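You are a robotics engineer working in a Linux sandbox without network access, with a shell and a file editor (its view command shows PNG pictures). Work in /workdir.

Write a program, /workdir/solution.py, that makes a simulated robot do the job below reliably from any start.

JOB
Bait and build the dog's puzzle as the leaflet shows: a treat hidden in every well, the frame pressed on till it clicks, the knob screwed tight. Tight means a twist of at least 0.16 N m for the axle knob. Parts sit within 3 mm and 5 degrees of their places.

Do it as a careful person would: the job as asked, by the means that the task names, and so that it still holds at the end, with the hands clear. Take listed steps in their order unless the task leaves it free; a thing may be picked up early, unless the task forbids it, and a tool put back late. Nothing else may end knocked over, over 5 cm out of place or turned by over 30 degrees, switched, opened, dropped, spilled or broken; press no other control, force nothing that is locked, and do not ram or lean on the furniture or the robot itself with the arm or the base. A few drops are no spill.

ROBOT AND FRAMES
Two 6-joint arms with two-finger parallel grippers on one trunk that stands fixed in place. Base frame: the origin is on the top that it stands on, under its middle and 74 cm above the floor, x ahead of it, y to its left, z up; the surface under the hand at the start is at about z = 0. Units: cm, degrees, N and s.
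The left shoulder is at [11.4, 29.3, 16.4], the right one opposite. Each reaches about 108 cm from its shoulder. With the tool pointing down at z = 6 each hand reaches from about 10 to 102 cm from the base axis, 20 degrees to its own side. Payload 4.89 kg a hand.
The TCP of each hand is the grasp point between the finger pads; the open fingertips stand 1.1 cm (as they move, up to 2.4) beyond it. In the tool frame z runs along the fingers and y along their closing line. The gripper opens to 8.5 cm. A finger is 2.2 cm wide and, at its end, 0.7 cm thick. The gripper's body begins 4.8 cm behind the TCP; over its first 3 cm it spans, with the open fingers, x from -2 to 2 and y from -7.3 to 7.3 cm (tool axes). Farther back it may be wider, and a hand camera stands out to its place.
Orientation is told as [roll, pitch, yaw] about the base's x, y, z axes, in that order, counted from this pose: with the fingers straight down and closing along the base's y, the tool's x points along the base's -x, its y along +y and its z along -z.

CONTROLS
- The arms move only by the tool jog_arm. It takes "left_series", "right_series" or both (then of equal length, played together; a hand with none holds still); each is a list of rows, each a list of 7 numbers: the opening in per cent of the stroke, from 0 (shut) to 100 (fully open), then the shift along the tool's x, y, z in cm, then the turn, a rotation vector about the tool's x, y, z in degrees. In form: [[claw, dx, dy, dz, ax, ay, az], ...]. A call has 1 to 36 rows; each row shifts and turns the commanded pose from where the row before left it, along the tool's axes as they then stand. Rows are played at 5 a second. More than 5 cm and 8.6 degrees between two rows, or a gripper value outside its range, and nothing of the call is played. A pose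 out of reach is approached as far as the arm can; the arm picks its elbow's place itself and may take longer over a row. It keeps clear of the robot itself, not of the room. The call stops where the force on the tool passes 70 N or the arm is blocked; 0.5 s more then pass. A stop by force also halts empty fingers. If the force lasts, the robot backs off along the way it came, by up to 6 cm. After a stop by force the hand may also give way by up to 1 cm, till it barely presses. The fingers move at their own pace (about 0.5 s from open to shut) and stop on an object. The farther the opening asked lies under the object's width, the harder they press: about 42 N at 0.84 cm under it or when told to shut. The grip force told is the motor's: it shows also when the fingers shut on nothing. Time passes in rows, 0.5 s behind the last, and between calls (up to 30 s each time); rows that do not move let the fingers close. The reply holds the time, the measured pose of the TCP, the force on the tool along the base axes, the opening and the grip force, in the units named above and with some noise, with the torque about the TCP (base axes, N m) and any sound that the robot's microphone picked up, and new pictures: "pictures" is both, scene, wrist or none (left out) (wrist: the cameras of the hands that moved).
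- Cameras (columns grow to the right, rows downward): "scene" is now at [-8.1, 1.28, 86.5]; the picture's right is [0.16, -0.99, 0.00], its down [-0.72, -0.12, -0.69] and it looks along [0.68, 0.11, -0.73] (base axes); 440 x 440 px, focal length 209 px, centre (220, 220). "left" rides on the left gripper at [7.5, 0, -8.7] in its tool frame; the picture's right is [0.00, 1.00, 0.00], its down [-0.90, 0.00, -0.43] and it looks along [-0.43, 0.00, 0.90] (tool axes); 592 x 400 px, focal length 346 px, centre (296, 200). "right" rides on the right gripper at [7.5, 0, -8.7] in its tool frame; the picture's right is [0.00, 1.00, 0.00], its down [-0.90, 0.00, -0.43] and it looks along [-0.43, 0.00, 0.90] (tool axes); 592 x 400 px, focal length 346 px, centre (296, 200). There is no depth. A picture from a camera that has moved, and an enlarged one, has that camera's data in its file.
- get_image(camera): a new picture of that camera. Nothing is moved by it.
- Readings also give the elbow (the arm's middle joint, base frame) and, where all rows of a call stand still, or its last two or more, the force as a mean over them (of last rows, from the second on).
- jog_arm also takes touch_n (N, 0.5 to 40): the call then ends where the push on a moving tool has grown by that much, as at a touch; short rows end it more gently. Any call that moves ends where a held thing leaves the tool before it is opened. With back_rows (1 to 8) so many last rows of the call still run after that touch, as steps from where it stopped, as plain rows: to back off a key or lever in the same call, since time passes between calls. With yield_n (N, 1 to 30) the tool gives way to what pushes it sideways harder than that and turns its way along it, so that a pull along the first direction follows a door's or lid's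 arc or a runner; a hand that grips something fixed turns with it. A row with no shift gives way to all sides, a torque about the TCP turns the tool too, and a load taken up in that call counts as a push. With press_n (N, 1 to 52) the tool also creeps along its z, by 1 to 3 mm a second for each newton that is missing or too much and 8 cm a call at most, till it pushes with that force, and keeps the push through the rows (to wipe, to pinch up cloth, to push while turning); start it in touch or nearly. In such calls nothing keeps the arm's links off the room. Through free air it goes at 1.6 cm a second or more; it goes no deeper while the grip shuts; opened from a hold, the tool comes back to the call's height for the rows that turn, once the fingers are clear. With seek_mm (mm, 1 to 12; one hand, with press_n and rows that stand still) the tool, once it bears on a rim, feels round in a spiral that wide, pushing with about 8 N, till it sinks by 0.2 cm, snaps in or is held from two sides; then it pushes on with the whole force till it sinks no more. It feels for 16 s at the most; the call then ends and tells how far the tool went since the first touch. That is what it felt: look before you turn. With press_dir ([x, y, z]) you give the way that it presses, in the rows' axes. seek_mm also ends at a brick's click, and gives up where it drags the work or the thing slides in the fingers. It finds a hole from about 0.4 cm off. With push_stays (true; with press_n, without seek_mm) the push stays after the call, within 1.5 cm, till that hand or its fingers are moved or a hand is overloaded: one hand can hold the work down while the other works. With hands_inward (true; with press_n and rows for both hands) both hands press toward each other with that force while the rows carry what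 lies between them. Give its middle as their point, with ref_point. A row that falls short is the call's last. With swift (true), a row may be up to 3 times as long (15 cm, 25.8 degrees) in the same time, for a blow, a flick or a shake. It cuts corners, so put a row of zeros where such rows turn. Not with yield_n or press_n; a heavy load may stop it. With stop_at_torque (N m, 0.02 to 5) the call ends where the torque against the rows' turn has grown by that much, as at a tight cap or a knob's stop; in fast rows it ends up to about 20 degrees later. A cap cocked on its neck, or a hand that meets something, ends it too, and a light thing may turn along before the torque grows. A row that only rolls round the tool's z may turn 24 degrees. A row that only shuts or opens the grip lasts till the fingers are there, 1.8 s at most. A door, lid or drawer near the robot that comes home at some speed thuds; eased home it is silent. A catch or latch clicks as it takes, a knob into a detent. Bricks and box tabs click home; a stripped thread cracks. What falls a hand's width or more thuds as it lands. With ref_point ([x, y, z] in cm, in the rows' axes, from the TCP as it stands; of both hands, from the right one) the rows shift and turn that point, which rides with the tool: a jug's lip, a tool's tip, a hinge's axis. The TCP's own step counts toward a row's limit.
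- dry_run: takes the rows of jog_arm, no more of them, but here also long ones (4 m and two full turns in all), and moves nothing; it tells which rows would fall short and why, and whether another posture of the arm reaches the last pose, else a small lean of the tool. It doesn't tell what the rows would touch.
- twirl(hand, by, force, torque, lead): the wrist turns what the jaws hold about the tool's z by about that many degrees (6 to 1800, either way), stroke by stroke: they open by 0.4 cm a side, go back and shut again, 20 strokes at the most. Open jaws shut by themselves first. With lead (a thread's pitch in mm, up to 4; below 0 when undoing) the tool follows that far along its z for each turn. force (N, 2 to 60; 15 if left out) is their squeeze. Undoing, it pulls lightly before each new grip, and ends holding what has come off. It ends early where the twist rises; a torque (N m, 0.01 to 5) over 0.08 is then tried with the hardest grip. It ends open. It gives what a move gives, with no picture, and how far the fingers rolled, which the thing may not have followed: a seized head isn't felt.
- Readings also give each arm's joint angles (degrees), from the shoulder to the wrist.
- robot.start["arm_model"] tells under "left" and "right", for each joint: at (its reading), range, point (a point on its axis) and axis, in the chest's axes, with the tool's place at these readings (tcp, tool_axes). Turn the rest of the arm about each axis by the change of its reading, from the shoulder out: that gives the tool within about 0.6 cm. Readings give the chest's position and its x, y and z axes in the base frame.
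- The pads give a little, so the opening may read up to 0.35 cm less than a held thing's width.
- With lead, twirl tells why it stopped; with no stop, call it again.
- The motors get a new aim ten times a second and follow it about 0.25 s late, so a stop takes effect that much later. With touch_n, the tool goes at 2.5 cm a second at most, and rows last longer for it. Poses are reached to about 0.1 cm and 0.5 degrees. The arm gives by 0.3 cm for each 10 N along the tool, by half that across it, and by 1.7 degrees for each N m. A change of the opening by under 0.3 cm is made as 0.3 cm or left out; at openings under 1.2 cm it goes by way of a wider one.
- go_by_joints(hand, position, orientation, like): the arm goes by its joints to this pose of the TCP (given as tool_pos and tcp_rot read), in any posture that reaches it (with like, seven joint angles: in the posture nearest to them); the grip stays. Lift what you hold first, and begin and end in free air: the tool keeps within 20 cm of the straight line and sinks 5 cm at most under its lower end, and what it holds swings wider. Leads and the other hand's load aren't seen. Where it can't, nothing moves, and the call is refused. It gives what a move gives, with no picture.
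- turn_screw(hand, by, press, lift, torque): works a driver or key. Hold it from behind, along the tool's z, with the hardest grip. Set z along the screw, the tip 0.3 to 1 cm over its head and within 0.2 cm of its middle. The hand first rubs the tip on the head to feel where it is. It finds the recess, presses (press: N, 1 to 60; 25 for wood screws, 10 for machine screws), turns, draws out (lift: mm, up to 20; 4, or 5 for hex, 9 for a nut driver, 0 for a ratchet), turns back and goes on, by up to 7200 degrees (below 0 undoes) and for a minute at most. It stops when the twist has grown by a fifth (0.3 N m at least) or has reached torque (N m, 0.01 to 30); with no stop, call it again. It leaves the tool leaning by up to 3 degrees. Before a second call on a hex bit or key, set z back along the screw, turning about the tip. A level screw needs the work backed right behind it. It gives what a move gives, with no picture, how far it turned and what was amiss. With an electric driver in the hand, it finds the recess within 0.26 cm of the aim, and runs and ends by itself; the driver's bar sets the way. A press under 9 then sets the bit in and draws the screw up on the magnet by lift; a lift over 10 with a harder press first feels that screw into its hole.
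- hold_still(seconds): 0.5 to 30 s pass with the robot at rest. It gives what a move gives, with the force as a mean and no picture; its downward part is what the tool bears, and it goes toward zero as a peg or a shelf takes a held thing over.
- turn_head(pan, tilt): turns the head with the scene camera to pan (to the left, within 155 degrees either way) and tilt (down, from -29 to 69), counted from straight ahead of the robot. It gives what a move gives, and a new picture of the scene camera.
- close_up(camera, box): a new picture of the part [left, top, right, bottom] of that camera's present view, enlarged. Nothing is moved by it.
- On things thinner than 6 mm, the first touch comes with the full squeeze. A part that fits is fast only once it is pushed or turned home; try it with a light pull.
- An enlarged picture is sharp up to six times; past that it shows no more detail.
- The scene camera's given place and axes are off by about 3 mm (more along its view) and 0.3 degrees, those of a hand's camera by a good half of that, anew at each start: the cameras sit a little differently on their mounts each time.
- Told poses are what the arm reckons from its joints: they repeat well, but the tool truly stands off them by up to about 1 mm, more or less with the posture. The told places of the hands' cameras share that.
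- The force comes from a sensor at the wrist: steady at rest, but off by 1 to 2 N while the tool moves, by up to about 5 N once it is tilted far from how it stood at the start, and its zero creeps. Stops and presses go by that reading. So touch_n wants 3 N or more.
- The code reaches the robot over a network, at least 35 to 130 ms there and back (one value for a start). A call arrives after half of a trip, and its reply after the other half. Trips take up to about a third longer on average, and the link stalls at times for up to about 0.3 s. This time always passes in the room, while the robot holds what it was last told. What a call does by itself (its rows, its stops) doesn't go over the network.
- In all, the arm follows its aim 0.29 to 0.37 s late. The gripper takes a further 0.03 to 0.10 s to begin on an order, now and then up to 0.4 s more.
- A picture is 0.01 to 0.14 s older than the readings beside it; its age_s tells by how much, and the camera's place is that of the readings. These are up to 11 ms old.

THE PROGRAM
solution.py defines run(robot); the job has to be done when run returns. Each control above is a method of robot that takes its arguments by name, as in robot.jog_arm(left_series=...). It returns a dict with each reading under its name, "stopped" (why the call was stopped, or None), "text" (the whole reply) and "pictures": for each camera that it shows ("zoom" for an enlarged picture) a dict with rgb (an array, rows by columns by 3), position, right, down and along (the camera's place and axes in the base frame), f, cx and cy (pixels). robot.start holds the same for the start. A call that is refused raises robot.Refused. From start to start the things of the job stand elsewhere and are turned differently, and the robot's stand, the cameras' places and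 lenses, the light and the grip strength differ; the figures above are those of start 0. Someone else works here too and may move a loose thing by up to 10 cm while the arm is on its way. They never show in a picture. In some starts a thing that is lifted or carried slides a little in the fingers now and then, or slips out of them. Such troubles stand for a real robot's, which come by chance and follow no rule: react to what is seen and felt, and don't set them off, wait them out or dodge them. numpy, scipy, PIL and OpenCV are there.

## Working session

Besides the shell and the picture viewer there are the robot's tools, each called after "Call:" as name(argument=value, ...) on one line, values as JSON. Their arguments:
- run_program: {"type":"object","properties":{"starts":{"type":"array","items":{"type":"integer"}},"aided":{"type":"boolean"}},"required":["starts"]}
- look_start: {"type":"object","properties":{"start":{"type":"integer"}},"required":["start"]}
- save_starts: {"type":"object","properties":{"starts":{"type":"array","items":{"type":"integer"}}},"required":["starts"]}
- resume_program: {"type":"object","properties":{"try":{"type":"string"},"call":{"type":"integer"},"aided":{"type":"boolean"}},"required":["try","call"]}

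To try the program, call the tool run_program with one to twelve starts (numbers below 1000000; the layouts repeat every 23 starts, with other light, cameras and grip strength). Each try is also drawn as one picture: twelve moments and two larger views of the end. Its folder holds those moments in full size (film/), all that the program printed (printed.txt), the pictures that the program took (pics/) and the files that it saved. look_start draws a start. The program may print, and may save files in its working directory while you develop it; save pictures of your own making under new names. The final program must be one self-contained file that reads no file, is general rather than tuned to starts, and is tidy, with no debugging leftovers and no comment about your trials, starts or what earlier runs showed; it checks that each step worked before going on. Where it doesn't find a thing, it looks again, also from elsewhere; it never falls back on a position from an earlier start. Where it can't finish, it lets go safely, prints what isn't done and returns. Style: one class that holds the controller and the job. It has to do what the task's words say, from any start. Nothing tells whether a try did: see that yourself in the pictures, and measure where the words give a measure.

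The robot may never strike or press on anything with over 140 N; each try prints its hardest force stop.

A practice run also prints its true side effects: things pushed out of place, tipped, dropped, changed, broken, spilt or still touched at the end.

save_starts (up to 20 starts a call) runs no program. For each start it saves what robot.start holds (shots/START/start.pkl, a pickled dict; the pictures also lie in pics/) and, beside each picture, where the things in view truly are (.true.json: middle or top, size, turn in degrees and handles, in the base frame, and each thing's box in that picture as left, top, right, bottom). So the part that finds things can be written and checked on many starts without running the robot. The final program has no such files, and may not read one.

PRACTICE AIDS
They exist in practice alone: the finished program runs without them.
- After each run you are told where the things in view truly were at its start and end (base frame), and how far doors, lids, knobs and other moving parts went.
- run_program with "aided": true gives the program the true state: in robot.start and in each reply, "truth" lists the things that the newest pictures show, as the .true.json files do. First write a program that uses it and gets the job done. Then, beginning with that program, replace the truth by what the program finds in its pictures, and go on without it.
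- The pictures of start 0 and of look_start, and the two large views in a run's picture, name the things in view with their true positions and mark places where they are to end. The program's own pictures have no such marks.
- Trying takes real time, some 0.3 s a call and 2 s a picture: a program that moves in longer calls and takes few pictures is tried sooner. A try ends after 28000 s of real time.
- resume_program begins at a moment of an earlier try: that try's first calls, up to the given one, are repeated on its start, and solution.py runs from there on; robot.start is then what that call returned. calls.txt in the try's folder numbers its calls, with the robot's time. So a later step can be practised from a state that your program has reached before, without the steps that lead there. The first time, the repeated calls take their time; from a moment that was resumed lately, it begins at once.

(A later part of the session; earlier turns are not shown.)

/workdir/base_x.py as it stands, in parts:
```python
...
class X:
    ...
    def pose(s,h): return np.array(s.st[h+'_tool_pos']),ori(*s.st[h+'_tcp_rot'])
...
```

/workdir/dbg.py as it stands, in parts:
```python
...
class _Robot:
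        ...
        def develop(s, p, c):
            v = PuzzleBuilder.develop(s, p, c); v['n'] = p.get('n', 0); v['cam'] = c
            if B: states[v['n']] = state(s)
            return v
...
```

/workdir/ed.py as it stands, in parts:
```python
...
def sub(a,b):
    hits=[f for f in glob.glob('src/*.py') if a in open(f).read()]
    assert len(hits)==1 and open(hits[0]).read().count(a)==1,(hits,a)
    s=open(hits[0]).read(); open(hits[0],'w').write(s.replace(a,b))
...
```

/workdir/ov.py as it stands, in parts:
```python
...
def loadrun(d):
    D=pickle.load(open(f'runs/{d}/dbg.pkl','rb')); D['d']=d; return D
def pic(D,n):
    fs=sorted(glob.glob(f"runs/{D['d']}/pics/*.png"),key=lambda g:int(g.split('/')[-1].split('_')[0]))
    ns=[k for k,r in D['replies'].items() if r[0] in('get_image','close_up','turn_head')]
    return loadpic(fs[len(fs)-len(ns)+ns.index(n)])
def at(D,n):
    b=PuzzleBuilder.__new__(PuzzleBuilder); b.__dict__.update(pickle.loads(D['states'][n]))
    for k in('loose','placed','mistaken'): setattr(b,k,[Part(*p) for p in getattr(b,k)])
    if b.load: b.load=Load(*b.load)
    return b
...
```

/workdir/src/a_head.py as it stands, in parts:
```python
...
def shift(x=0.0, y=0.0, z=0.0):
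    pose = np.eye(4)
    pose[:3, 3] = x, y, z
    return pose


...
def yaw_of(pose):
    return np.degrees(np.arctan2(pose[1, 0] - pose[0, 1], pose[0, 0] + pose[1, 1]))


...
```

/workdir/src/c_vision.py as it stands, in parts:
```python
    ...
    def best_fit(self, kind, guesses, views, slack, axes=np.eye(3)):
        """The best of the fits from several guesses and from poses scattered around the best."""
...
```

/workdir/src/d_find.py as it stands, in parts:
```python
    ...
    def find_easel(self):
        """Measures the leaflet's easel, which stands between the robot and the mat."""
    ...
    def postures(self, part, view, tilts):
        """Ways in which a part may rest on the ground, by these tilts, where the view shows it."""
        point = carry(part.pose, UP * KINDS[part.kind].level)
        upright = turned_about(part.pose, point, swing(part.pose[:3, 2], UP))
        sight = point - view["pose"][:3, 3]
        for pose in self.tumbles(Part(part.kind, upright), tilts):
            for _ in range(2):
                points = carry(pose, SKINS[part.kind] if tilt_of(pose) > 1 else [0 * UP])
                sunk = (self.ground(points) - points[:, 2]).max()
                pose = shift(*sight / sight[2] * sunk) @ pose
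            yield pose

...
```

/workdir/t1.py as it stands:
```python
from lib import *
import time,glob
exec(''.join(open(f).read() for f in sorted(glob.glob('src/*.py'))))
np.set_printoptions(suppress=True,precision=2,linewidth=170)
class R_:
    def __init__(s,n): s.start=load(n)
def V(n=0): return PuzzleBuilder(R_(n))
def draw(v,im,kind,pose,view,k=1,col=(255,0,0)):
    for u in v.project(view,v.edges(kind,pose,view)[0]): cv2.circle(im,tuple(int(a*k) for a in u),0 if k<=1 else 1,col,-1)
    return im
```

```bash
cd /workdir && cat src/f_job.py; cat mk.py dbg.py exp.py
```

```text
    # ------------------------------------------------------------------ handling

    def holding(self):
        """Whether something keeps the fingers apart; a weak reading is taken a second time."""
        if self.reading("finger_force") < LEAST_FORCE:
            self.rest()
        return self.reading("finger_force") > LEAST_FORCE and self.reading("width") > 0.1

    def close_gently(self, width):
        """Shuts the fingers on a soft thing, a little tighter each time, till they just hold."""
        for squeeze in np.arange(0.11, 0.35, 0.01):
            self.set_opening(width + 0.35)
            self.set_opening(width - squeeze)
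            if self.reading("finger_force") > GENTLE_FORCE:
                return

    def drag(self, part, step):
        """Draws a part along the ground, with the shut fingers pressed lightly on its top."""
        points = carry(part.pose, SKINS[part.kind])
        off_middle = np.linalg.norm(points - self.middle(part.kind, part.pose), axis=1)
        top = shift(*points[np.argmax(points[:, 2] - 0.1 * off_middle)] + self.fingertip(0.3) * UP)
        things = self.obstacles()
        tool = min((top @ turn(z=yaw) @ FINGERS_DOWN for yaw in range(0, 360, 15)),
                   key=lambda at: self.strain(at) + self.crowding(shift(z=0.4) @ at, 0.3, things))
        self.opening[self.hand] = 0.3
        self.travel(shift(z=3) @ tool)
        if self.move(shift(z=0.2) @ tool, 0.3, touch_n=3):
            slide = self.strides(self.path(self.tool(), shift(*step) @ self.tool(), 0.25))
            self.jog([np.eye(4)] * 8 + slide, press_n=4)
        self.rise(3.0)

    def pick(self, part, seat):
        """Takes a part and lifts it; one that is hemmed in is only drawn clear."""
        kind, shape = part.kind, KINDS[part.kind]
        plan = self.plan_grip(part, seat)
        step = None if plan else self.way_out(part)
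        self.loose.append(part)
        self.tried.append(part)
        if not plan:
            self.drag(part, step)
            raise Setback(f"there is no room to take the {kind}")
        pose, grip, width, self.opening[self.hand] = plan
        self.failed_grips.append(pose @ grip)
        self.travel(pose @ grip @ shift(z=-3.5))
        views = [self.zoom(kind, pose, 1.5)]
        spin = 5 * (shape.symmetry > ROUND or tilt_of(pose) > 45)
        seen = self.fit(kind, pose, views, (1, 1, 0.02, 0.3, 0.3, spin))
        if self.agreement(kind, seen, views) < 0.35 or apart(seen, pose) > 0.7:
            raise Setback(f"the {kind} isn't where it was")
        self.move(seen @ grip @ shift(z=-3.0))
        self.move(seen @ grip, 0.4, touch_n=5)
        if (inverse(seen @ grip) @ self.tool())[2, 3] < -0.25:
            self.move(self.tool() @ shift(z=-4))
            raise Setback(f"something is in the way of the {kind}")
        if kind == "treat":
            self.close_gently(width)
        else:
            self.set_opening(width - FIRM_SQUEEZE)
        if not self.holding() or self.reading("width") > width + 0.35:
            self.let_go()
            raise Setback(f"the fingers have missed the {kind}")
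        self.loose.pop()
        self.load, self.stray, self.failed_grips = Load(kind, inverse(self.tool()) @ seen), None, []
        if kind == "pin" and kind not in self.fallen and tilt_of(seen) < 10:
            self.holder = seen
        self.rise(3.0, 1.0)

    def let_go(self, spare=1.2):
        """Opens the fingers and draws them back."""
        self.load = None
        self.set_opening(min(self.reading("width") + spare, FULL_OPENING))
        self.move(self.tool() @ shift(z=-4.5), 1.5)

    def check_load(self):
        """Measures how the part sits in the fingers, in which it may have slid."""
        kind, in_hand = self.load
        self.rest()
        tool = self.tool()
        views = [self.zoom(kind, tool @ in_hand, 1.5)]
        spin = 6 * (KINDS[kind].symmetry > ROUND)
        pitch = 2 if kind in STUBBY else 10
        pose = self.fit(kind, tool @ in_hand, views, (0.5, 0.3, 0.05, 0.3, 2, spin),
                        axes=tool[:3, :3])
        seen = Part(kind, pose, self.agreement(kind, pose, views))
        slid = self.best_fit(kind, [pose], views, (1, 0.3, 0.6, 0.1, pitch, spin), tool[:3, :3])
        if slid.score > seen.score + 0.1:
            seen = slid
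        if seen.score < 0.3:
            raise Setback(f"the {kind} lies badly in the fingers")
        self.load = Load(kind, inverse(tool) @ seen.pose)

    def lay_down(self):
        """Puts the load on the mat, or an upright pin into its holder, to be taken afresh."""
        kind, in_hand = self.load
        if kind == "pin" and self.holder is not None and tilt_of(FINGERS_DOWN @ in_hand) < 25:
            tool = self.holder @ inverse(in_hand)
        else:
            tool = self.free_place()
        self.travel(shift(z=3) @ tool)
        self.move(tool, 0.25, touch_n=4)
        self.loose.append(Part(kind, tool @ in_hand))
        self.let_go()

    def empty_hand(self):
        """Puts down what is held, or notes where it has slipped out."""
        if self.load and self.holding():
            self.lay_down()
        elif self.load:
            self.stray = Part(self.load.kind, self.tool() @ self.load.in_hand)
            self.let_go()
        if self.stray:
            self.fallen.add(self.stray.kind)

    def check_upright(self):
        if not self.can_set(self.load):
            raise Setback(f"the {self.load.kind} is askew in the fingers")

    def insert(self, seat, entry, stop):
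        """Lowers the load over its seat, from where it enters to where it is to be let go."""
        kind, things = self.load.kind, self.obstacles()

        def tool_at(place, height):
            return self.base @ shift(z=height - place[2, 3]) @ place @ inverse(self.load.in_hand)

        def awkwardness(place):
            tool = tool_at(place, stop)
            return self.strain(tool) + self.crowding(tool, KINDS[kind].width + 1.2, things)

        self.check_upright()
        seats = sorted((seat @ turn(z=yaw) for yaw in range(0, 360, KINDS[kind].symmetry)),
                       key=awkwardness)
        seat = next((at for at in seats if self.reaches(tool_at(at, entry), tool_at(at, stop))),
                    seats[0])
        self.travel(tool_at(seat, entry + 1.5))
        play = 0.22 if kind == "pin" else 0.08
        for aside in ((0, 0), (-play, 0), (0, play), (0, -play), (play, 0)):
            self.check_load()
            self.check_upright()
            self.follow_base()
            self.settle(tool_at(seat @ shift(*aside), entry + 0.5))
            if self.sink_to(tool_at(seat, stop)[2, 3]):
                return
            self.rise(tool_at(seat, entry + 1.5)[2, 3] - self.tool()[2, 3], 0.6)
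        raise Setback(f"the {kind} won't go into its place")

    def sits(self, kind, seat):
        """Whether a picture shows the part in its seat; if so, it counts as built in."""
        self.placed.append(Part(kind, seat))
        found = False
        try:
            found = any(self.shows(kind, seat, aside) for aside in (0, 7))
        finally:
            if not found:
                self.placed.pop()
        return found

    def inspect(self, kind, seat, aside, play=(0,)):
        """Measures a part in its seat, or shifted from there along x by one of `play`."""
        self.hover(Part(kind, self.base @ seat), aside)
        self.follow_base()
        goal = self.base @ seat
        above = [part for part in self.built()
                 if part.kind in {"axle", "knob", "frame"} - {kind} and kind != "knob"]
        view = self.without(self.zoom(kind, goal, 1.5 + np.ptp(play)), above)
        seen = self.best_fit(kind, [goal @ shift(x) for x in play], [view], FLAT)
        return seen if self.has_colour(seen, view) else seen._replace(score=0.0)

    def shows(self, kind, seat, aside):
        _, pose, score = self.inspect(kind, seat, aside)
        miss = inverse(self.base @ seat) @ pose
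        return (score > (0.55 if kind in STUBBY else 0.45)
                and np.hypot(*miss[:2, 3]) < (0.5 if kind == "treat" else 0.3)
                and (KINDS[kind].symmetry < 180 or abs(yaw_of(miss)) < 4))

    def install(self, kind, seat, entry, stop=None, fasten=None):
        """Fetches a part and puts it into its seat; `entry` and `stop` are heights on the base."""
        if fasten or kind not in self.fallen or not self.sits(kind, seat):
            self.pick(self.locate(kind), seat)
            self.insert(seat, entry, seat[2, 3] if stop is None else stop)
            self.stray = Part(kind, self.tool() @ self.load.in_hand)
            if fasten:
                fasten()
            self.let_go()
            if not self.sits(kind, seat):
                raise Setback(f"the {kind} doesn't sit in its place")
        self.stray = None

    def bait(self, well, rim, floor):
        self.install("treat", shift(*well, floor), rim, rim - 0.2)

    def press_frame(self):
        """Presses on the frame's two bars with the fingertips till it clicks."""
        self.let_go()
        self.set_opening(3.9)
        yaw = 180 * round(yaw_of(inverse(self.base) @ self.tool() @ FINGERS_DOWN) / 180)
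        for x, force in ((0, 35), (0, 52), (2.2, 52), (-2.2, 52)):
            top = (self.base @ shift(x, 0, RAIL_HEIGHT + 0.9 + self.fingertip(3.9))
                   @ turn(z=yaw) @ FINGERS_DOWN)
            self.move(shift(z=1.2) @ top)
            self.move(top, 0.2, touch_n=4)
            self.jog([np.eye(4)] * 15, press_n=force)
            self.rise(2.0, 0.5)
            if "snap" in self.sounds:
                return
        raise Setback("the frame doesn't click")

    def centre_slider(self, well):
        """Slides a slider back over its well if it has been knocked along its channel."""
        inward = -np.sign(well[0])
        _, pose, score = self.inspect("slider", shift(*well), 0, inward * np.arange(0, 5, 1.5))
        if score < 0.3:
            raise Setback("a slider isn't in sight")
        goal = self.base @ shift(*well)
        if inward * (inverse(goal) @ pose)[0, 3] > 0.25:
            grip = (shift(z=1.9 + self.fingertip(1.6)) @ turn(z=-90 * SIDE[self.hand])
                    @ FINGERS_DOWN)
            self.opening[self.hand] = 3.0
            self.travel(shift(z=3) @ pose @ grip)
            self.move(pose @ grip, 0.4, touch_n=5)
            self.set_opening(1.3)
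            self.move(shift(*(goal - pose)[:2, 3]) @ self.tool(), 0.2, touch_n=6)
            self.let_go()
            raise Setback("a slider doesn't stay over its well")

    def screw_knob(self):
        """Screws the knob down till the twist tells that it is tight, and feels that it is down."""
        self.load = None
        axis = self.base @ shift(*AXLE)
        for _ in range(14):
            stopped = self.call("twirl", hand=self.hand, by=450, force=30, lead=THREAD_LEAD,
                                torque=TIGHTENING_TWIST)["stopped"]
            grip = shift(*(axis - self.tool())[:2, 3]) @ self.tool()
            self.opening[self.hand] = KINDS["knob"].width + 1.5
            if stopped and "twist" not in stopped:
                raise Setback("the knob doesn't take the thread")
            if stopped and "torque asked for" in stopped:
                if self.feel_height(axis @ shift(z=8.0)) < 0.3:
                    return
                self.set_opening(KINDS["knob"].width + 1.5)
                self.move(grip, 0.5, touch_n=5)
                self.call("twirl", hand=self.hand, by=-200, force=45, lead=-THREAD_LEAD)
            else:
                self.move(grip)
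        raise Unfinished("the knob doesn't get tight")

    def feel_height(self, top):
        """Touches a face with the shut fingers; tells how far it stands above the given one."""
        self.rise(4.5)
        self.set_opening(0.6)
        touch = shift(*(top - self.tool())[:3, 3] + self.fingertip(0.6) * UP) @ self.tool()
        self.move(shift(z=1.3) @ touch)
        self.move(shift(z=-0.3) @ touch, 0.1, touch_n=3)
        height = self.tool()[2, 3] - touch[2, 3]
        self.rise(1.5)
        return height

    def square_stack(self):
        """Pinches the cups and the lid into line, so that their pin holes meet."""
        self.opening[self.hand] = 7.5
        pinch = self.base @ shift(*SWIVEL_WELL, 1.2 + self.fingertip(4.8)) @ FINGERS_DOWN
        self.travel(shift(z=6) @ pinch)
        self.settle(shift(z=5) @ pinch)
        self.move(shift(z=-5) @ self.tool(), 0.5, touch_n=5)
        self.set_opening(4.5)
        self.let_go(2.5)

    def lock(self):
        self.square_stack()
        self.install("pin", shift(*PIN_HOLE, -1.0), 5.0)

    def slide_easel(self, goal):
        """Takes the easel by its top edge and slides it along the table."""
        self.use("right")
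        grip = (shift(-EASEL_LEAN, -9.5, EASEL_HEIGHT) @ turn(y=-30) @ shift(-0.2, 0, -0.3)
                @ turn(z=90) @ FINGERS_DOWN)
        self.opening[self.hand] = 6.0
        self.travel(self.easel @ grip @ shift(z=-6))
        self.move(self.easel @ grip, 0.5, touch_n=5)
        self.set_opening(0.0)
        self.move(goal @ inverse(self.easel) @ self.tool(), 0.8)
        self.let_go(5.0)
        self.travel(PARKED[self.hand])
        self.find_easel()
        if apart(self.easel, goal) > 2.5:
            raise Setback("the easel doesn't follow the hand")

    # ------------------------------------------------------------------ the job

    def make_room(self):
        """Slides the easel out of the sweep of the shoulders, after clearing its way."""
        x, y = self.easel[:2, 3]
        goal = shift(max(EASEL_CLEAR_X - x, 0), -y) @ self.easel

        def in_way(part):
            points = np.vstack([carry(inverse(easel) @ part.pose, SKINS[part.kind])
                                for easel in np.linspace(self.easel, goal, 9)[1:]])
            return (np.abs(points[:, :2] + [EASEL_DEPTH / 2, 0])
                    < [EASEL_DEPTH / 2 + 0.8, EASEL_HALF + 2]).all(1).any()

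        if abs(y) > 0.3 + (x - EASEL_CLEAR_X) / 2:
            for part in list(filter(in_way, self.loose)):
                self.pick(self.locate(part.kind, part.pose), shift())
                self.lay_down()
            self.slide_easel(goal)

    def find_work_place(self):
        self.find_base()
        for hand in ("left", "right"):
            self.hand = hand
            self.move(PARKED[hand])
        self.find_easel()
        self.easel_home = self.easel

    def explore(self, hand):
        self.use(hand)
        self.calibrate()
        self.survey()

    def tidy(self):
        """Takes the hands clear and puts the easel back."""
        if self.easel_home is not None:
            self.travel(PARKED[self.hand])
            if apart(self.easel, self.easel_home) > 1:
                self.slide_easel(self.easel_home)

    def steps(self):
        """The whole job: (what is to be done, method, arguments)."""
        yield "finding the work place", self.find_work_place, ()
        yield "finding the parts on the right", self.explore, ("right",)
        yield "making room for the left arm", self.make_room, ()
        yield "finding the parts on the left", self.explore, ("left",)
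        for well in CONE_WELLS:
            yield "a treat in a cone's well", self.bait, (well, 0.0, WELL_FLOOR)
        for well in SLIDER_WELLS:
            yield "a treat in a slider's well", self.bait, (well, RAIL_HEIGHT, WELL_FLOOR)
        yield "a treat in the well by the axle", self.bait, (SWIVEL_WELL, 0.0, WELL_FLOOR)
        for well in SLIDER_WELLS:
            yield "a slider over its well", self.install, ("slider", shift(*well), RAIL_HEIGHT)
        yield "the frame", self.install, ("frame", shift(z=RAIL_HEIGHT), 1.5, 1.0, self.press_frame)
        for well in CONE_WELLS:
            yield "a cone over its well", self.install, ("cone", shift(*well, -0.7), 0.0)
        for kind, level in (("orange cup", 0.0), ("yellow cup", 2.0)):
            yield f"the {kind}", self.install, (kind, shift(*PIN_HOLE, level), AXLE_HEIGHT)
            yield f"a treat in the {kind}", self.bait, (SWIVEL_WELL, level + 2.0, level + 0.6)
        yield "the lid", self.install, ("lid", shift(*PIN_HOLE, 4.0), AXLE_HEIGHT)
        yield "the spacer ring", self.install, ("ring", shift(*AXLE, 5.0), AXLE_HEIGHT)
        yield ("the knob", self.install,
               ("knob", shift(*AXLE, 5.8), AXLE_HEIGHT, 6.7, self.screw_knob))
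        yield "the lock pin", self.lock, ()
        for well in SLIDER_WELLS:
            yield "a last check of a slider", self.centre_slider, (well,)

    def persist(self, method, arguments):
        """Repeats a step, with an empty hand each time, till it gets through."""
        for attempt in range(1, ATTEMPTS + 1):
            try:
                self.empty_hand()
                return method(*arguments)
            except (Setback, self.robot.Refused):
                if attempt == ATTEMPTS:
                    raise

    def work_through(self, steps):
        for done, (_, method, arguments) in enumerate(steps):
            try:
                self.persist(method, arguments)
            except (Unfinished, self.robot.Refused) as reason:
                left = "; ".join(step[0] for step in steps[done:])
                print(f"Stopped: {reason}. Not done: {left}.")
                return

    def build(self):
        self.work_through(list(self.steps()))
        self.work_through([("tidying up", self.tidy, ())])


def run(robot):
    PuzzleBuilder(robot).build()
"""mk.py [clean] | [only=1,2,3] [resume=RUNDIR:STEP]"""
import sys,glob,pickle,base64,zlib
src=''.join(open(f).read() for f in sorted(glob.glob('src/*.py')))
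a=dict(x.split('=') if '=' in x else (x,1) for x in sys.argv[1:])
if 'clean' not in a:
    st,first=None,0
    if 'resume' in a:
        d,first=a['resume'].split(':'); S=pickle.load(open(f'runs/{d}/dbg.pkl','rb'))['states']; n,b=(first[1:],S[int(first[1:])]) if first[0]=='@' else S['step'+first]; first=0 if first[0]=='@' else first; st=base64.b64encode(zlib.compress(b)).decode(); print('resume at call',n)
    src+=open('dbg.py').read()+f"STATE={st!r}\nFIRST={first}\nONLY={'['+a['only']+']' if 'only' in a else None}\nEXTRA=[]\n"
if 'exp' in a: src+=open('exp.py').read()
compile(src,'s','exec'); open('solution.py','w').write(src)


# ======================= development wrapper
import pickle, time, traceback, base64, zlib
def _fmt(a):
    if isinstance(a, np.ndarray) and a.shape == (4, 4):
        u = a @ FINGERS_DOWN if a[2, 2] < -0.35 else a
        return '<%.2f %.2f %.2f y%.1f t%.1f>' % (*a[:3, 3], yaw_of(u), tilt_of(u))
    if isinstance(a, (float, np.floating)): return '%.2f' % a
    if isinstance(a, dict): return 'V%s' % a.get('n', '')
    if isinstance(a, (tuple, list, np.ndarray)): return '(' + ' '.join(_fmt(x) for x in a) + ')' if len(a) < 25 else '[%d]' % len(a)
    if callable(a) or hasattr(a, '__next__'): return '.'
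    return str(a)
class _Robot:
    def __init__(s, r, log): s._r, s._log, s.n, s.start, s.Refused, s.replies = r, log, 0, r.start, r.Refused, {}
    def __getattr__(s, name):
        def f(**k):
            s.n += 1
            r = getattr(s._r, name)(**k)
            for p in r.get('pictures', {}).values(): p['n'] = s.n
            s.replies[s.n] = (name, {a: b for a, b in k.items() if 'series' not in a}, {a: b for a, b in r.items() if a != 'pictures'})
            o = {a: b for a, b in k.items() if 'series' not in a}
            if name == 'dry_run' and 'every' not in r['text']: s._log('* dry ' + r['text'][:110])
            if name in ('jog_arm', 'twirl'):
                h = k.get('hand') or ('left' if 'left_series' in k else 'right')
                extra = [l for l in r['text'].split('\n') if l.strip() and not l.startswith(('left_', 'right_', 'chest', 'head pan', 'time_s', 'left joints', 'right joints'))]
                if o or r['stopped'] or extra:
                    s._log('* %s %s pos%s rot%s F%s T%s w%s g%s %s' % (name, o, *(r[h + q] for q in ('_tool_pos', '_tcp_rot', '_contact_force', '_wrist_torque', '_width', '_finger_force')), ' / '.join(extra)))
            return r
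        return f
def run(robot):
    out = open('log.txt', 'w', buffering=1); depth = [0]; fits = []; states = {}; B = []
    def log(t): print('%4d %6.1f %s%s' % (R.n, B[0].now.get('time_s', 0) if B else 0, ' ' * depth[0], t), file=out)
    R = _Robot(robot, log)
    def state(b):
        d = {k: v for k, v in b.__dict__.items() if k not in ('robot', 'now', 'wide')}
        d['wide'] = {c: {k: v for k, v in w.items() if k not in ('colour', 'free')} for c, w in b.wide.items()}
        d['now'] = {k: v for k, v in b.now.items() if k.startswith(('left_', 'right_', 'time'))}
        return pickle.dumps({k: [tuple(p) for p in v] if k in ('loose', 'placed', 'mistaken', 'tried') else tuple(v) if k in ('load', 'stray') and v else v for k, v in d.items()})
    class D(PuzzleBuilder):
        def develop(s, p, c):
            v = PuzzleBuilder.develop(s, p, c); v['n'] = p.get('n', 0); v['cam'] = c
            if B: states[v['n']] = state(s)
            return v
        def steps(s):
            for i, st in enumerate(PuzzleBuilder.steps(s), -4):
                if (i < 0 and not STATE) or (i >= int(FIRST) and (ONLY is None or i in ONLY)):
                    def go(*a, i=i, st=st):
                        log('=== STEP %d %s' % (i, st[0])); states.setdefault('step%d' % i, (R.n, state(s)))
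                        try: st[1](*a)
                        except Exception as e: log('STEP !! %r' % e); raise
                    yield st[0], go, st[2]
    def wrap_(name):
        f = getattr(PuzzleBuilder, name)
        def g(s, *a, **k):
            quiet = name in ('fit', 'agreement') and getattr(g_, 'inside', 0)
            if quiet: return f(s, *a, **k)
            if name in ('best_fit', 'calibrate'): g_.inside = 1
            depth[0] += 1; t = time.process_time(); n0 = R.n
            try: r = f(s, *a, **k)
            except Unfinished as e:
                log('%s !! %s' % (name, e)); raise
            finally:
                depth[0] -= 1
                if name in ('best_fit', 'calibrate'): g_.inside = 0
            t = time.process_time() - t
            if name in ('fit', 'best_fit'):
                fits.append((traceback.extract_stack()[-2].name, a[0], r if name == 'fit' else r[1], [{q: w for q, w in v.items() if q not in ('colour', 'free')} for v in a[2]]))
                a = (a[0], a[1] if name == 'fit' else '', a[2])
            if name == 'agreement': a = a[:1]
            if name == 'has_colour': a = ()
            if name in ('plan_grip', 'pick'): a = (a[0].kind,)
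            extra = ''
            if name == 'survey': extra = '; '.join('%s %.1f %.1f %.2f' % (p.kind[:3], *p.pose[:2, 3], p.score) for p in s.loose)
            if name == 'settle': m = inverse(a[0]) @ s.tool(); extra = _fmt(m[:3, 3]) + _fmt(rotation_of(m))
            if name == 'calibrate': extra = _fmt(s.mount[s.hand][:3, 3]) + _fmt(rotation_of(s.mount[s.hand])) + _fmt(s.base)
            if name == "close_gently": extra = str([(r[2][s.hand + "_width"], r[2][s.hand + "_finger_force"]) for k, r in R.replies.items() if k > n0][1::2])
            if name in ("check_load", "pick") and s.load: extra = 'in hand ' + _fmt(FINGERS_DOWN @ s.load.in_hand) + ' w%s g%s' % (s.reading('width'), s.reading('finger_force'))
            log('%s%s -> %s %s%s' % (name, _fmt(a), _fmt(r), extra, ' cpu%.1f' % t if t > 1.5 else ''))
            return r
        setattr(D, name, g)
    def g_(): pass
    for name in 'fit best_fit agreement find_base find_easel calibrate survey measure plan_grip free_place pick check_load lay_down insert sits slide_easel press_frame screw_knob settle feel_height locate trace has_colour close_gently inspect drag'.split() + EXTRA:
        if hasattr(PuzzleBuilder, name): wrap_(name)
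    try:
        if STATE:
            b = D.__new__(D); b.__dict__.update(pickle.loads(zlib.decompress(base64.b64decode(STATE)))); b.robot = R; b.now.update(robot.start); b.at_rest = False; b.sounds = ''
            for k in ('loose', 'placed', 'mistaken', 'tried'): setattr(b, k, [Part(*p) for p in getattr(b, k, [])])
            b.load = b.load and Load(*b.load); b.fallen = getattr(b, 'fallen', None) or set(); b.failed_grips = []; b.stray = getattr(b, 'stray', None) and Part(*b.stray); b.easel_home = b.easel if b.easel_home is None else b.easel_home
        else: b = D(R)
        B.append(b); D.log = lambda s, t: log(t); b.build(); log('END')
    except Exception:
        log(traceback.format_exc()); print('EXC', traceback.format_exc()[-300:])
    pickle.dump(dict(fits=fits, states=states, replies=R.replies), open('dbg.pkl', 'wb'))

_insert = PuzzleBuilder.insert; _persist = PuzzleBuilder.persist
DROPS = {'treat': 2, 'slider': 1, 'cone': 2, 'frame': 0, 'orange cup': 0, 'yellow cup': 1, 'lid': 1, 'ring': 1, 'knob': 1, 'pin': 1}
_S = {}
def _ins(self, seat, entry, stop):
    kind = self.load.kind; key = (kind, *np.round(seat[:3, 3], 1))
    rng = _S.setdefault('rng', np.random.default_rng(int(abs(self.base[0, 3]) * 1e4)))
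    if DROPS[kind] and key not in _S and tilt_of(FINGERS_DOWN @ self.load.in_hand) < 7 and (kind != 'treat' or seat[2, 3] > 0):
        DROPS[kind] -= 1; _S[key] = 1
        goal = self.base @ shift(z=entry + 1.5 - seat[2, 3]) @ seat
        way = (goal - self.tool() @ self.load.in_hand)[:3, 3]; f = rng.uniform(.1, 1)
        self.travel(shift(*way[:2] * f, max(way[2], 0)) @ self.tool() if kind not in ('cone', 'slider', 'treat') else shift(*way[:2] * f, max(way[2], 0) + 1.5 + 2 * (kind == 'treat')) @ self.tool())
        self.log('STEP !! TEST DROP %s f=%.2f %s' % (kind, f, _fmt(self.tool() @ self.load.in_hand)))
        self.set_opening(KINDS[kind].width + .8)
    return _insert(self, seat, entry, stop)
def _per(self, m, a):
    try: return _persist(self, m, a)
    except Unfinished as e:
        self.log('STEP !! GAVE UP %r' % e); print('gave up', e); self.stray = None
PuzzleBuilder.insert = _ins; PuzzleBuilder.persist = _per
```

```bash
cd /workdir && sed -n 1,52p src/d_find.py; cat ed.py; cat lg.sh sm.sh; ls runs | tail -30
```

```text
    # ------------------------------------------------------------------ the work place

    def find_base(self):
        """Finds the light base on its dark mat with the head's camera."""
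        for head in (None, (0, 55), (25, 55), (-25, 55)):
            if head:
                self.call("turn_head", pan=head[0], tilt=head[1])
            view = self.look("scene")
            grid = np.dstack(np.meshgrid(np.arange(20.0, 85), np.arange(-42.0, 43), BASE_TOP))
            red, yellow, bright = np.moveaxis(
                self.sample(view["colour"], self.project(view, grid)), -1, 0)
            light = bright - np.abs(red) - np.abs(yellow)
            contrast = cv2.blur(light, (19, 29)) - cv2.blur(light, (25, 35))
            place = grid[np.unravel_index(contrast.argmax(), contrast.shape)]
            guesses = [shift(*place) @ turn(z=yaw) for yaw in range(-15, 16, 5)]
            _, base, agreement = self.best_fit(
                "base", guesses, [self.zoom("base", shift(*place), 6, "scene")], (3, 3, 0, 0, 0, 9))
            if agreement > 0.5:
                self.base, self.mat = base, base @ shift(3, 0, MAT_TOP - BASE_TOP)
                return
        raise Unfinished("the puzzle's base isn't in sight")

    def find_easel(self):
        """Measures the leaflet's easel, which stands between the robot and the mat."""
        x = self.mat[0, 3] - MAT_HALF[0] - 6
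        view = self.zoom("easel", shift(x, 6), 14, "scene")
        guesses = [shift(x + dx, y) @ turn(z=yaw)
                   for dx, y, yaw in product((-4, -2, 0, 2, 4), range(-4, 21, 2), (-7, 0, 7))]
        _, self.easel, agreement = self.best_fit("easel", guesses, [view], (5, 5, 0, 0, 0, 10))
        if agreement < 0.2:
            raise Unfinished("the leaflet's easel isn't in sight")

    def calibrate(self):
        """Finds how the hand's camera sits on its mount, from several views of the base."""
        views = []
        for y, z, yaw in ((-8, 19, 0), (0, 18, -80), (0, 11, 0), (0, 18, 80), (8, 19, 0)):
            side = SIDE[self.hand]
            self.travel(self.base @ shift(0, -y * side, z) @ turn(z=yaw) @ FINGERS_DOWN)
            views.append(self.look())
        for _ in range(3):
            sightings = []
            for view in views:
                view["pose"] = view["told"] @ self.mount[self.hand]
                view["to_camera"] = inverse(view["pose"])
                pose = self.fit("base", self.base, [view], (1, 1, 0.3, 0.3, 0.3, 2))
                places, normals, off, weight = self.match("base", pose, view, 0.1)
                sightings.append((view, carry(inverse(pose), places), normals, weight,
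                                  (self.project(view, places) * normals).sum(1) + off))

            def unpack(values):
                return (shift(*values[:3]) @ turn(*values[3:6]),
                        self.base @ shift(*values[6:8]) @ turn(z=values[8]))
import re,glob
def sub(a,b):
    hits=[f for f in glob.glob('src/*.py') if a in open(f).read()]
    assert len(hits)==1 and open(hits[0]).read().count(a)==1,(hits,a)
    s=open(hits[0]).read(); open(hits[0],'w').write(s.replace(a,b))
def method(name,new):
    """replace a whole method (with decorator)"""
    for f in glob.glob('src/*.py'):
        s=open(f).read()
        m=re.search(r'(    @staticmethod\n)?    def %s\(.*?(?=\n    @staticmethod|\n    def |\n    # -----|\n\ndef |\n\Z)'%name,s,re.S)
        if m:
            open(f,'w').write(s[:m.start()]+new.strip('\n')+'\n'+s[m.end():] if new.strip() else s[:m.start()]+s[m.end()+1:]); return
    raise KeyError(name)
#!/bin/bash
# lg.sh RUN lo hi [grep]
awk -v a=$2 -v b=$3 '($1>=a && $1<=b) || $1!~/^[0-9]+$/' runs/$1/log.txt | grep -E "${4:-.}" | sed 's/ \(left\|right\) joints allow.*//; s/jog_arm //; s/ (\(left\|right\) hand): the force on the tool changed.*//' | cut -c1-${W:-230}
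#!/bin/bash
# sm.sh RUNNO : troubles
for d in runs/$1_*; do r=${d#runs/}; echo "--- $r $(tail -1 $d/log.txt)"; W=${W:-150} ./lg.sh $r 0 9999 "STEP !!|sits.*False|lay_down|trace|stopped|out of reach|heard|feel_h|Error" | grep -v -E "'touch_n': (4|3)|heard: snap|torque asked for" | sed 's/ rot\[[^]]*\]//; s/ T\[[^]]*\]//; s/twirl {[^}]*}/twirl/'; done
012_start4
012_start8
013_start2
014_start12
014_start14
014_start4
015_start2
016_start4
017_start23
017_start24
017_start36
017_start37
017_start42
017_start43
018_start24
018_start27
018_start33
018_start37
018_start40
018_start44
019_start37
022_start27
022_start44
022_start49
022_start51
022_start52
022_start55
023_start48
023_start53
023_start61
```

```bash
cd /workdir && grep -l easels.pkl *.py; grep -l find_easel t*.py; ls keep shots | head -60; ls runs/023_start48 ; grep -n find_easel runs/023_start48/log.txt | head; grep "best_fit(easel" runs/02[23]*/log.txt | cut -c1-200
```

```text
t16.py
t2.py
t22.py
t6.py
t7.py
keep:
fall_023_start48.pkl
fall_023_start53.pkl
fall_023_start61.pkl

shots:
0
1
10
100
101
102
103
104
105
106
107
108
109
11
110
111
112
113
114
115
116
117
118
119
12
120
121
122
123
124
125
126
127
128
129
13
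130
131
132
133
134
135
136
137
138
14
15
16
17
18
19
2
20
21
calls.txt
dbg.pkl
film
film.png
log.txt
pics
printed.txt
solution.py
5:   6    5.5 find_easel() -> None 
14:  45   60.2  find_easel() -> None 
20:  56   80.8  find_easel() -> None 
26:  67   99.8  find_easel() -> None 
runs/022_start27/log.txt:   6    5.6  best_fit(easel  (V6)) -> (easel <26.65 1.02 0.00 y1.8 t0.0> 0.62) 
runs/022_start27/log.txt:  45   61.8   best_fit(easel  (V45)) -> (easel <28.34 -0.05 0.00 y1.7 t0.0> 0.63) 
runs/022_start27/log.txt: 940 1271.9   best_fit(easel  (V940)) -> (easel <26.61 0.87 0.00 y1.2 t0.0> 0.63) 
runs/022_start44/log.txt:   6    7.5  best_fit(easel  (V6)) -> (easel <32.36 -1.40 0.00 y-5.7 t0.0> 0.62) 
runs/022_start49/log.txt:   6    5.8  best_fit(easel  (V6)) -> (easel <28.67 4.04 0.00 y-1.9 t0.0> 0.67) 
runs/022_start49/log.txt:  45   67.5   best_fit(easel  (V45)) -> (easel <27.18 0.01 0.00 y-1.9 t0.0> 0.66) 
runs/022_start49/log.txt: 917 1314.9   best_fit(easel  (V917)) -> (easel <27.26 3.97 0.00 y-2.2 t0.0> 0.66) 
runs/022_start51/log.txt:   6    6.7  best_fit(easel  (V6)) -> (easel <28.56 -0.28 0.00 y-1.1 t0.0> 0.60) 
runs/022_start52/log.txt:   6    6.0  best_fit(easel  (V6)) -> (easel <28.11 3.64 0.00 y-0.9 t0.0> 0.64) 
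runs/022_start52/log.txt:  45   62.5   best_fit(easel  (V45)) -> (easel <28.46 0.18 0.00 y-0.2 t0.0> 0.62) 
runs/022_start52/log.txt: 868 1218.7   best_fit(easel  (V868)) -> (easel <26.93 3.83 0.00 y-0.3 t0.0> 0.65) 
runs/022_start55/log.txt:   6    6.1  best_fit(easel  (V6)) -> (easel <28.42 0.46 0.00 y0.4 t0.0> 0.58) 
runs/022_start55/log.txt:  45   61.4   best_fit(easel  (V45)) -> (easel <28.40 0.10 0.00 y0.8 t0.0> 0.60) 
runs/023_start48/log.txt:   6    5.5  best_fit(easel  (V6)) -> (easel <28.71 -0.44 0.00 y-6.9 t0.0> 0.64) 
runs/023_start48/log.txt:  45   60.2   best_fit(easel  (V45)) -> (easel <27.56 2.67 0.00 y-6.9 t0.0> 0.51) 
runs/023_start48/log.txt:  56   80.8   best_fit(easel  (V56)) -> (easel <27.74 -2.51 0.00 y-7.1 t0.0> 0.63) 
runs/023_start48/log.txt:  67   99.8   best_fit(easel  (V67)) -> (easel <28.19 0.01 0.00 y-7.4 t0.0> 0.64) 
runs/023_start53/log.txt:   6    5.6  best_fit(easel  (V6)) -> (easel <28.39 5.61 0.00 y1.2 t0.0> 0.58) 
runs/023_start53/log.txt:  45   66.8   best_fit(easel  (V45)) -> (easel <28.52 0.33 0.00 y2.1 t0.0> 0.62) 
runs/023_start53/log.txt:1951 2827.7   best_fit(easel  (V1951)) -> (easel <28.40 5.58 0.00 y1.5 t0.0> 0.57) 
runs/023_start61/log.txt:   6    5.5  best_fit(easel  (V6)) -> (easel <29.82 9.30 0.00 y-3.0 t0.0> 0.62) 
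runs/023_start61/log.txt:  45   64.6   best_fit(easel  (V45)) -> (easel <28.97 0.22 0.00 y-2.2 t0.0> 0.63) 
runs/023_start61/log.txt:1980 2126.6   best_fit(easel  (V1980)) -> (easel <29.11 9.27 0.00 y-3.2 t0.0> 0.59) 
```

```bash
cd /workdir && cat ov.py | head -50; ls runs/023_start48/pics | head; cat mkfall.py
```

```text
"""ov.py RUN [from to] [callers]: overlay of fits"""
from t1 import *
def loadrun(d):
    D=pickle.load(open(f'runs/{d}/dbg.pkl','rb')); D['d']=d; return D
def pic(D,n):
    fs=sorted(glob.glob(f"runs/{D['d']}/pics/*.png"),key=lambda g:int(g.split('/')[-1].split('_')[0]))
    ns=[k for k,r in D['replies'].items() if r[0] in('get_image','close_up','turn_head')]
    return loadpic(fs[len(fs)-len(ns)+ns.index(n)])
def at(D,n):
    b=PuzzleBuilder.__new__(PuzzleBuilder); b.__dict__.update(pickle.loads(D['states'][n]))
    for k in('loose','placed','mistaken'): setattr(b,k,[Part(*p) for p in getattr(b,k)])
    if b.load: b.load=Load(*b.load)
    return b
def viewat(D,n,cam=None):
    b=at(D,n); return b.develop(pic(D,n),cam or b.hand)
def montage(ims,cols=5,name='pics/z1.png'):
    ims=ims+[ims[0]*0]*(-len(ims)%cols); save(name,np.vstack([np.hstack(ims[i:i+cols]) for i in range(0,len(ims),cols)]))
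def tile(D,n,cam,kind,pose,label,W=370):
    b=at(D,n); p=pic(D,n); view=b.develop(p,cam); k=min(W/p['rgb'].shape[1],W/1.48/p['rgb'].shape[0])
    im=p['rgb'].copy(); e=cv2.morphologyEx(view['free'],cv2.MORPH_GRADIENT,np.ones((2,2)))>0; im[e]=(0,160,255)
    im=cv2.resize(im,None,fx=k,fy=k,interpolation=cv2.INTER_AREA)
    for u in b.project(view,b.edges(kind,pose,view)[0]): cv2.circle(im,tuple(int((a*k-.5)*16) for a in u),10,(255,0,255) if kind in('treat','orange cup','yellow cup','lid','base','ring') else (0,255,0),-1,cv2.LINE_AA,4)
    c=np.zeros((int(W/1.48)+1,W,3),np.uint8); c[:im.shape[0],:im.shape[1]]=im; cv2.putText(c,f'{n} {label}',(3,13),0,.45,(0,255,255)); return c
if __name__=='__main__':
    import os; os.system('rm -f pics/z1.png'); ims=[]; lo,hi=map(int,sys.argv[2:4]); sel=sys.argv[4:]
    for d in sys.argv[1].split(','):
        D=loadrun(d)
        for who,kind,pose,views in D['fits']:
            if sel and not any(all(w in (who,kind) for w in q.split('+')) for q in sel): continue
            ims+=[(D,v['n'],v['cam'],kind,pose,d[-7:]+' '+who) for v in views if lo<=v['n']<=hi]
    ims=ims[:30]; W,cols=(592,min(3,len(ims))) if len(ims)<=9 else (370,5)
    montage([tile(*i,W=W) for i in ims],cols)
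000_left.json
000_left.png
000_right.json
000_right.png
000_scene.json
000_scene.png
001_scene.json
001_scene.png
002_zoom.json
002_zoom.png
"""mkfall.py RUNS...: collects measure/trace cases with truth -> keep/fall_RUN.pkl"""
from ov import *
NAME={'treat':'treat','slider':'puzzle slider','frame':'frame','cone':'cone','orange cup':'swivel cup','yellow cup':'swivel cup','lid':'lid','ring':'ring','knob':'knob','pin':'lock pin'}
for d in sys.argv[1:]:
    D=loadrun(d); cases={}
    for who,kind,pose,views in D['fits']:
        if who in('measure','trace') and kind in NAME:
            ns=tuple(v['n'] for v in views)
            cases[ns[0]]=(who,kind,pose,ns)
    out=[]
    for who,kind,pose,ns in cases.values():
        tr=[t for t in D['replies'][ns[-1]][2].get('truth') or [] if NAME[kind] in t['name']]
        mid=PuzzleBuilder.middle(kind,pose)
        tr.sort(key=lambda t:np.linalg.norm(mid-t['centre']))
        ps=[]
        for n in ns:
            p=pic(D,n); p['png']=cv2.imencode('.png',p.pop('rgb'))[1]; ps.append(p)
        out.append(dict(d=d,who=who,kind=kind,pose=pose,ns=ns,truth=tr[0] if tr else None,pics=ps,states=[D['states'][n] for n in ns]))
        if tr and (tr[0]['tilt']>3 or len(ns)>1): print(d,who,kind,ns,tr[0]['centre'],tr[0]['tilt'],'got',mid,round(tilt_of(pose)))
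    pickle.dump(out,open(f'keep/fall_{d}.pkl','wb'))
```

```bash
cd /workdir && cat > t31.py <<'E'
from ov import *
for d,ns in (('023_start48',(6,45,56,67)),('023_start53',(6,45,1951)),('023_start61',(6,45,1980))):
    D=loadrun(d)
    for n in ns:
        b=at(D,n); v=b.develop(pic(D,n),'scene'); b.zoom=lambda *a:v
        bf=b.best_fit; out=[]
        def f(*a):
            r=bf(*a); out.append('%.2f %.2f y%.1f s%.2f'%(*r.pose[:2,3],yaw_of(r.pose),r.score)); return r
        b.best_fit=f; t=time.time(); b.find_easel(); print(d,n,out,'%.1f'%(time.time()-t))
E
python3 - <<'E'
from ed import *
sub('''        _, self.easel, agreement = self.best_fit("easel", guesses, [view], (5, 5, 0, 0, 0, 10))
''','''        for _ in range(2):
            _, self.easel, agreement = self.best_fit("easel", guesses, [view], (5, 5, 0, 0, 0, 10))
            guesses = [self.easel @ shift(0, y) for y in np.arange(-5, 5.1, 0.5)]
''')
E
python3 mk.py; python3 t31.py
```

```text
023_start48 6 ['28.71 -0.44 y-6.9 s0.64', '28.70 -0.43 y-6.9 s0.64'] 0.9
023_start48 45 ['27.56 2.67 y-6.9 s0.51', '27.25 0.23 y-6.8 s0.63'] 1.1
023_start48 56 ['27.74 -2.51 y-7.1 s0.63', '27.74 -2.51 y-7.1 s0.63'] 1.1
023_start48 67 ['28.19 0.01 y-7.4 s0.64', '28.19 0.01 y-7.4 s0.64'] 1.1
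023_start53 6 ['28.39 5.61 y1.2 s0.58', '28.39 5.61 y1.2 s0.58'] 1.1
023_start53 45 ['28.52 0.33 y2.1 s0.62', '28.56 0.26 y1.8 s0.64'] 1.1
023_start53 1951 ['28.40 5.58 y1.5 s0.57', '28.41 5.61 y1.6 s0.58'] 1.1
023_start61 6 ['29.82 9.30 y-3.0 s0.62', '29.82 9.30 y-3.0 s0.62'] 1.1
023_start61 45 ['28.97 0.22 y-2.2 s0.63', '28.97 0.22 y-2.2 s0.63'] 1.1
023_start61 1980 ['29.11 9.27 y-3.2 s0.59', '29.12 9.26 y-3.2 s0.60'] 1.1
```

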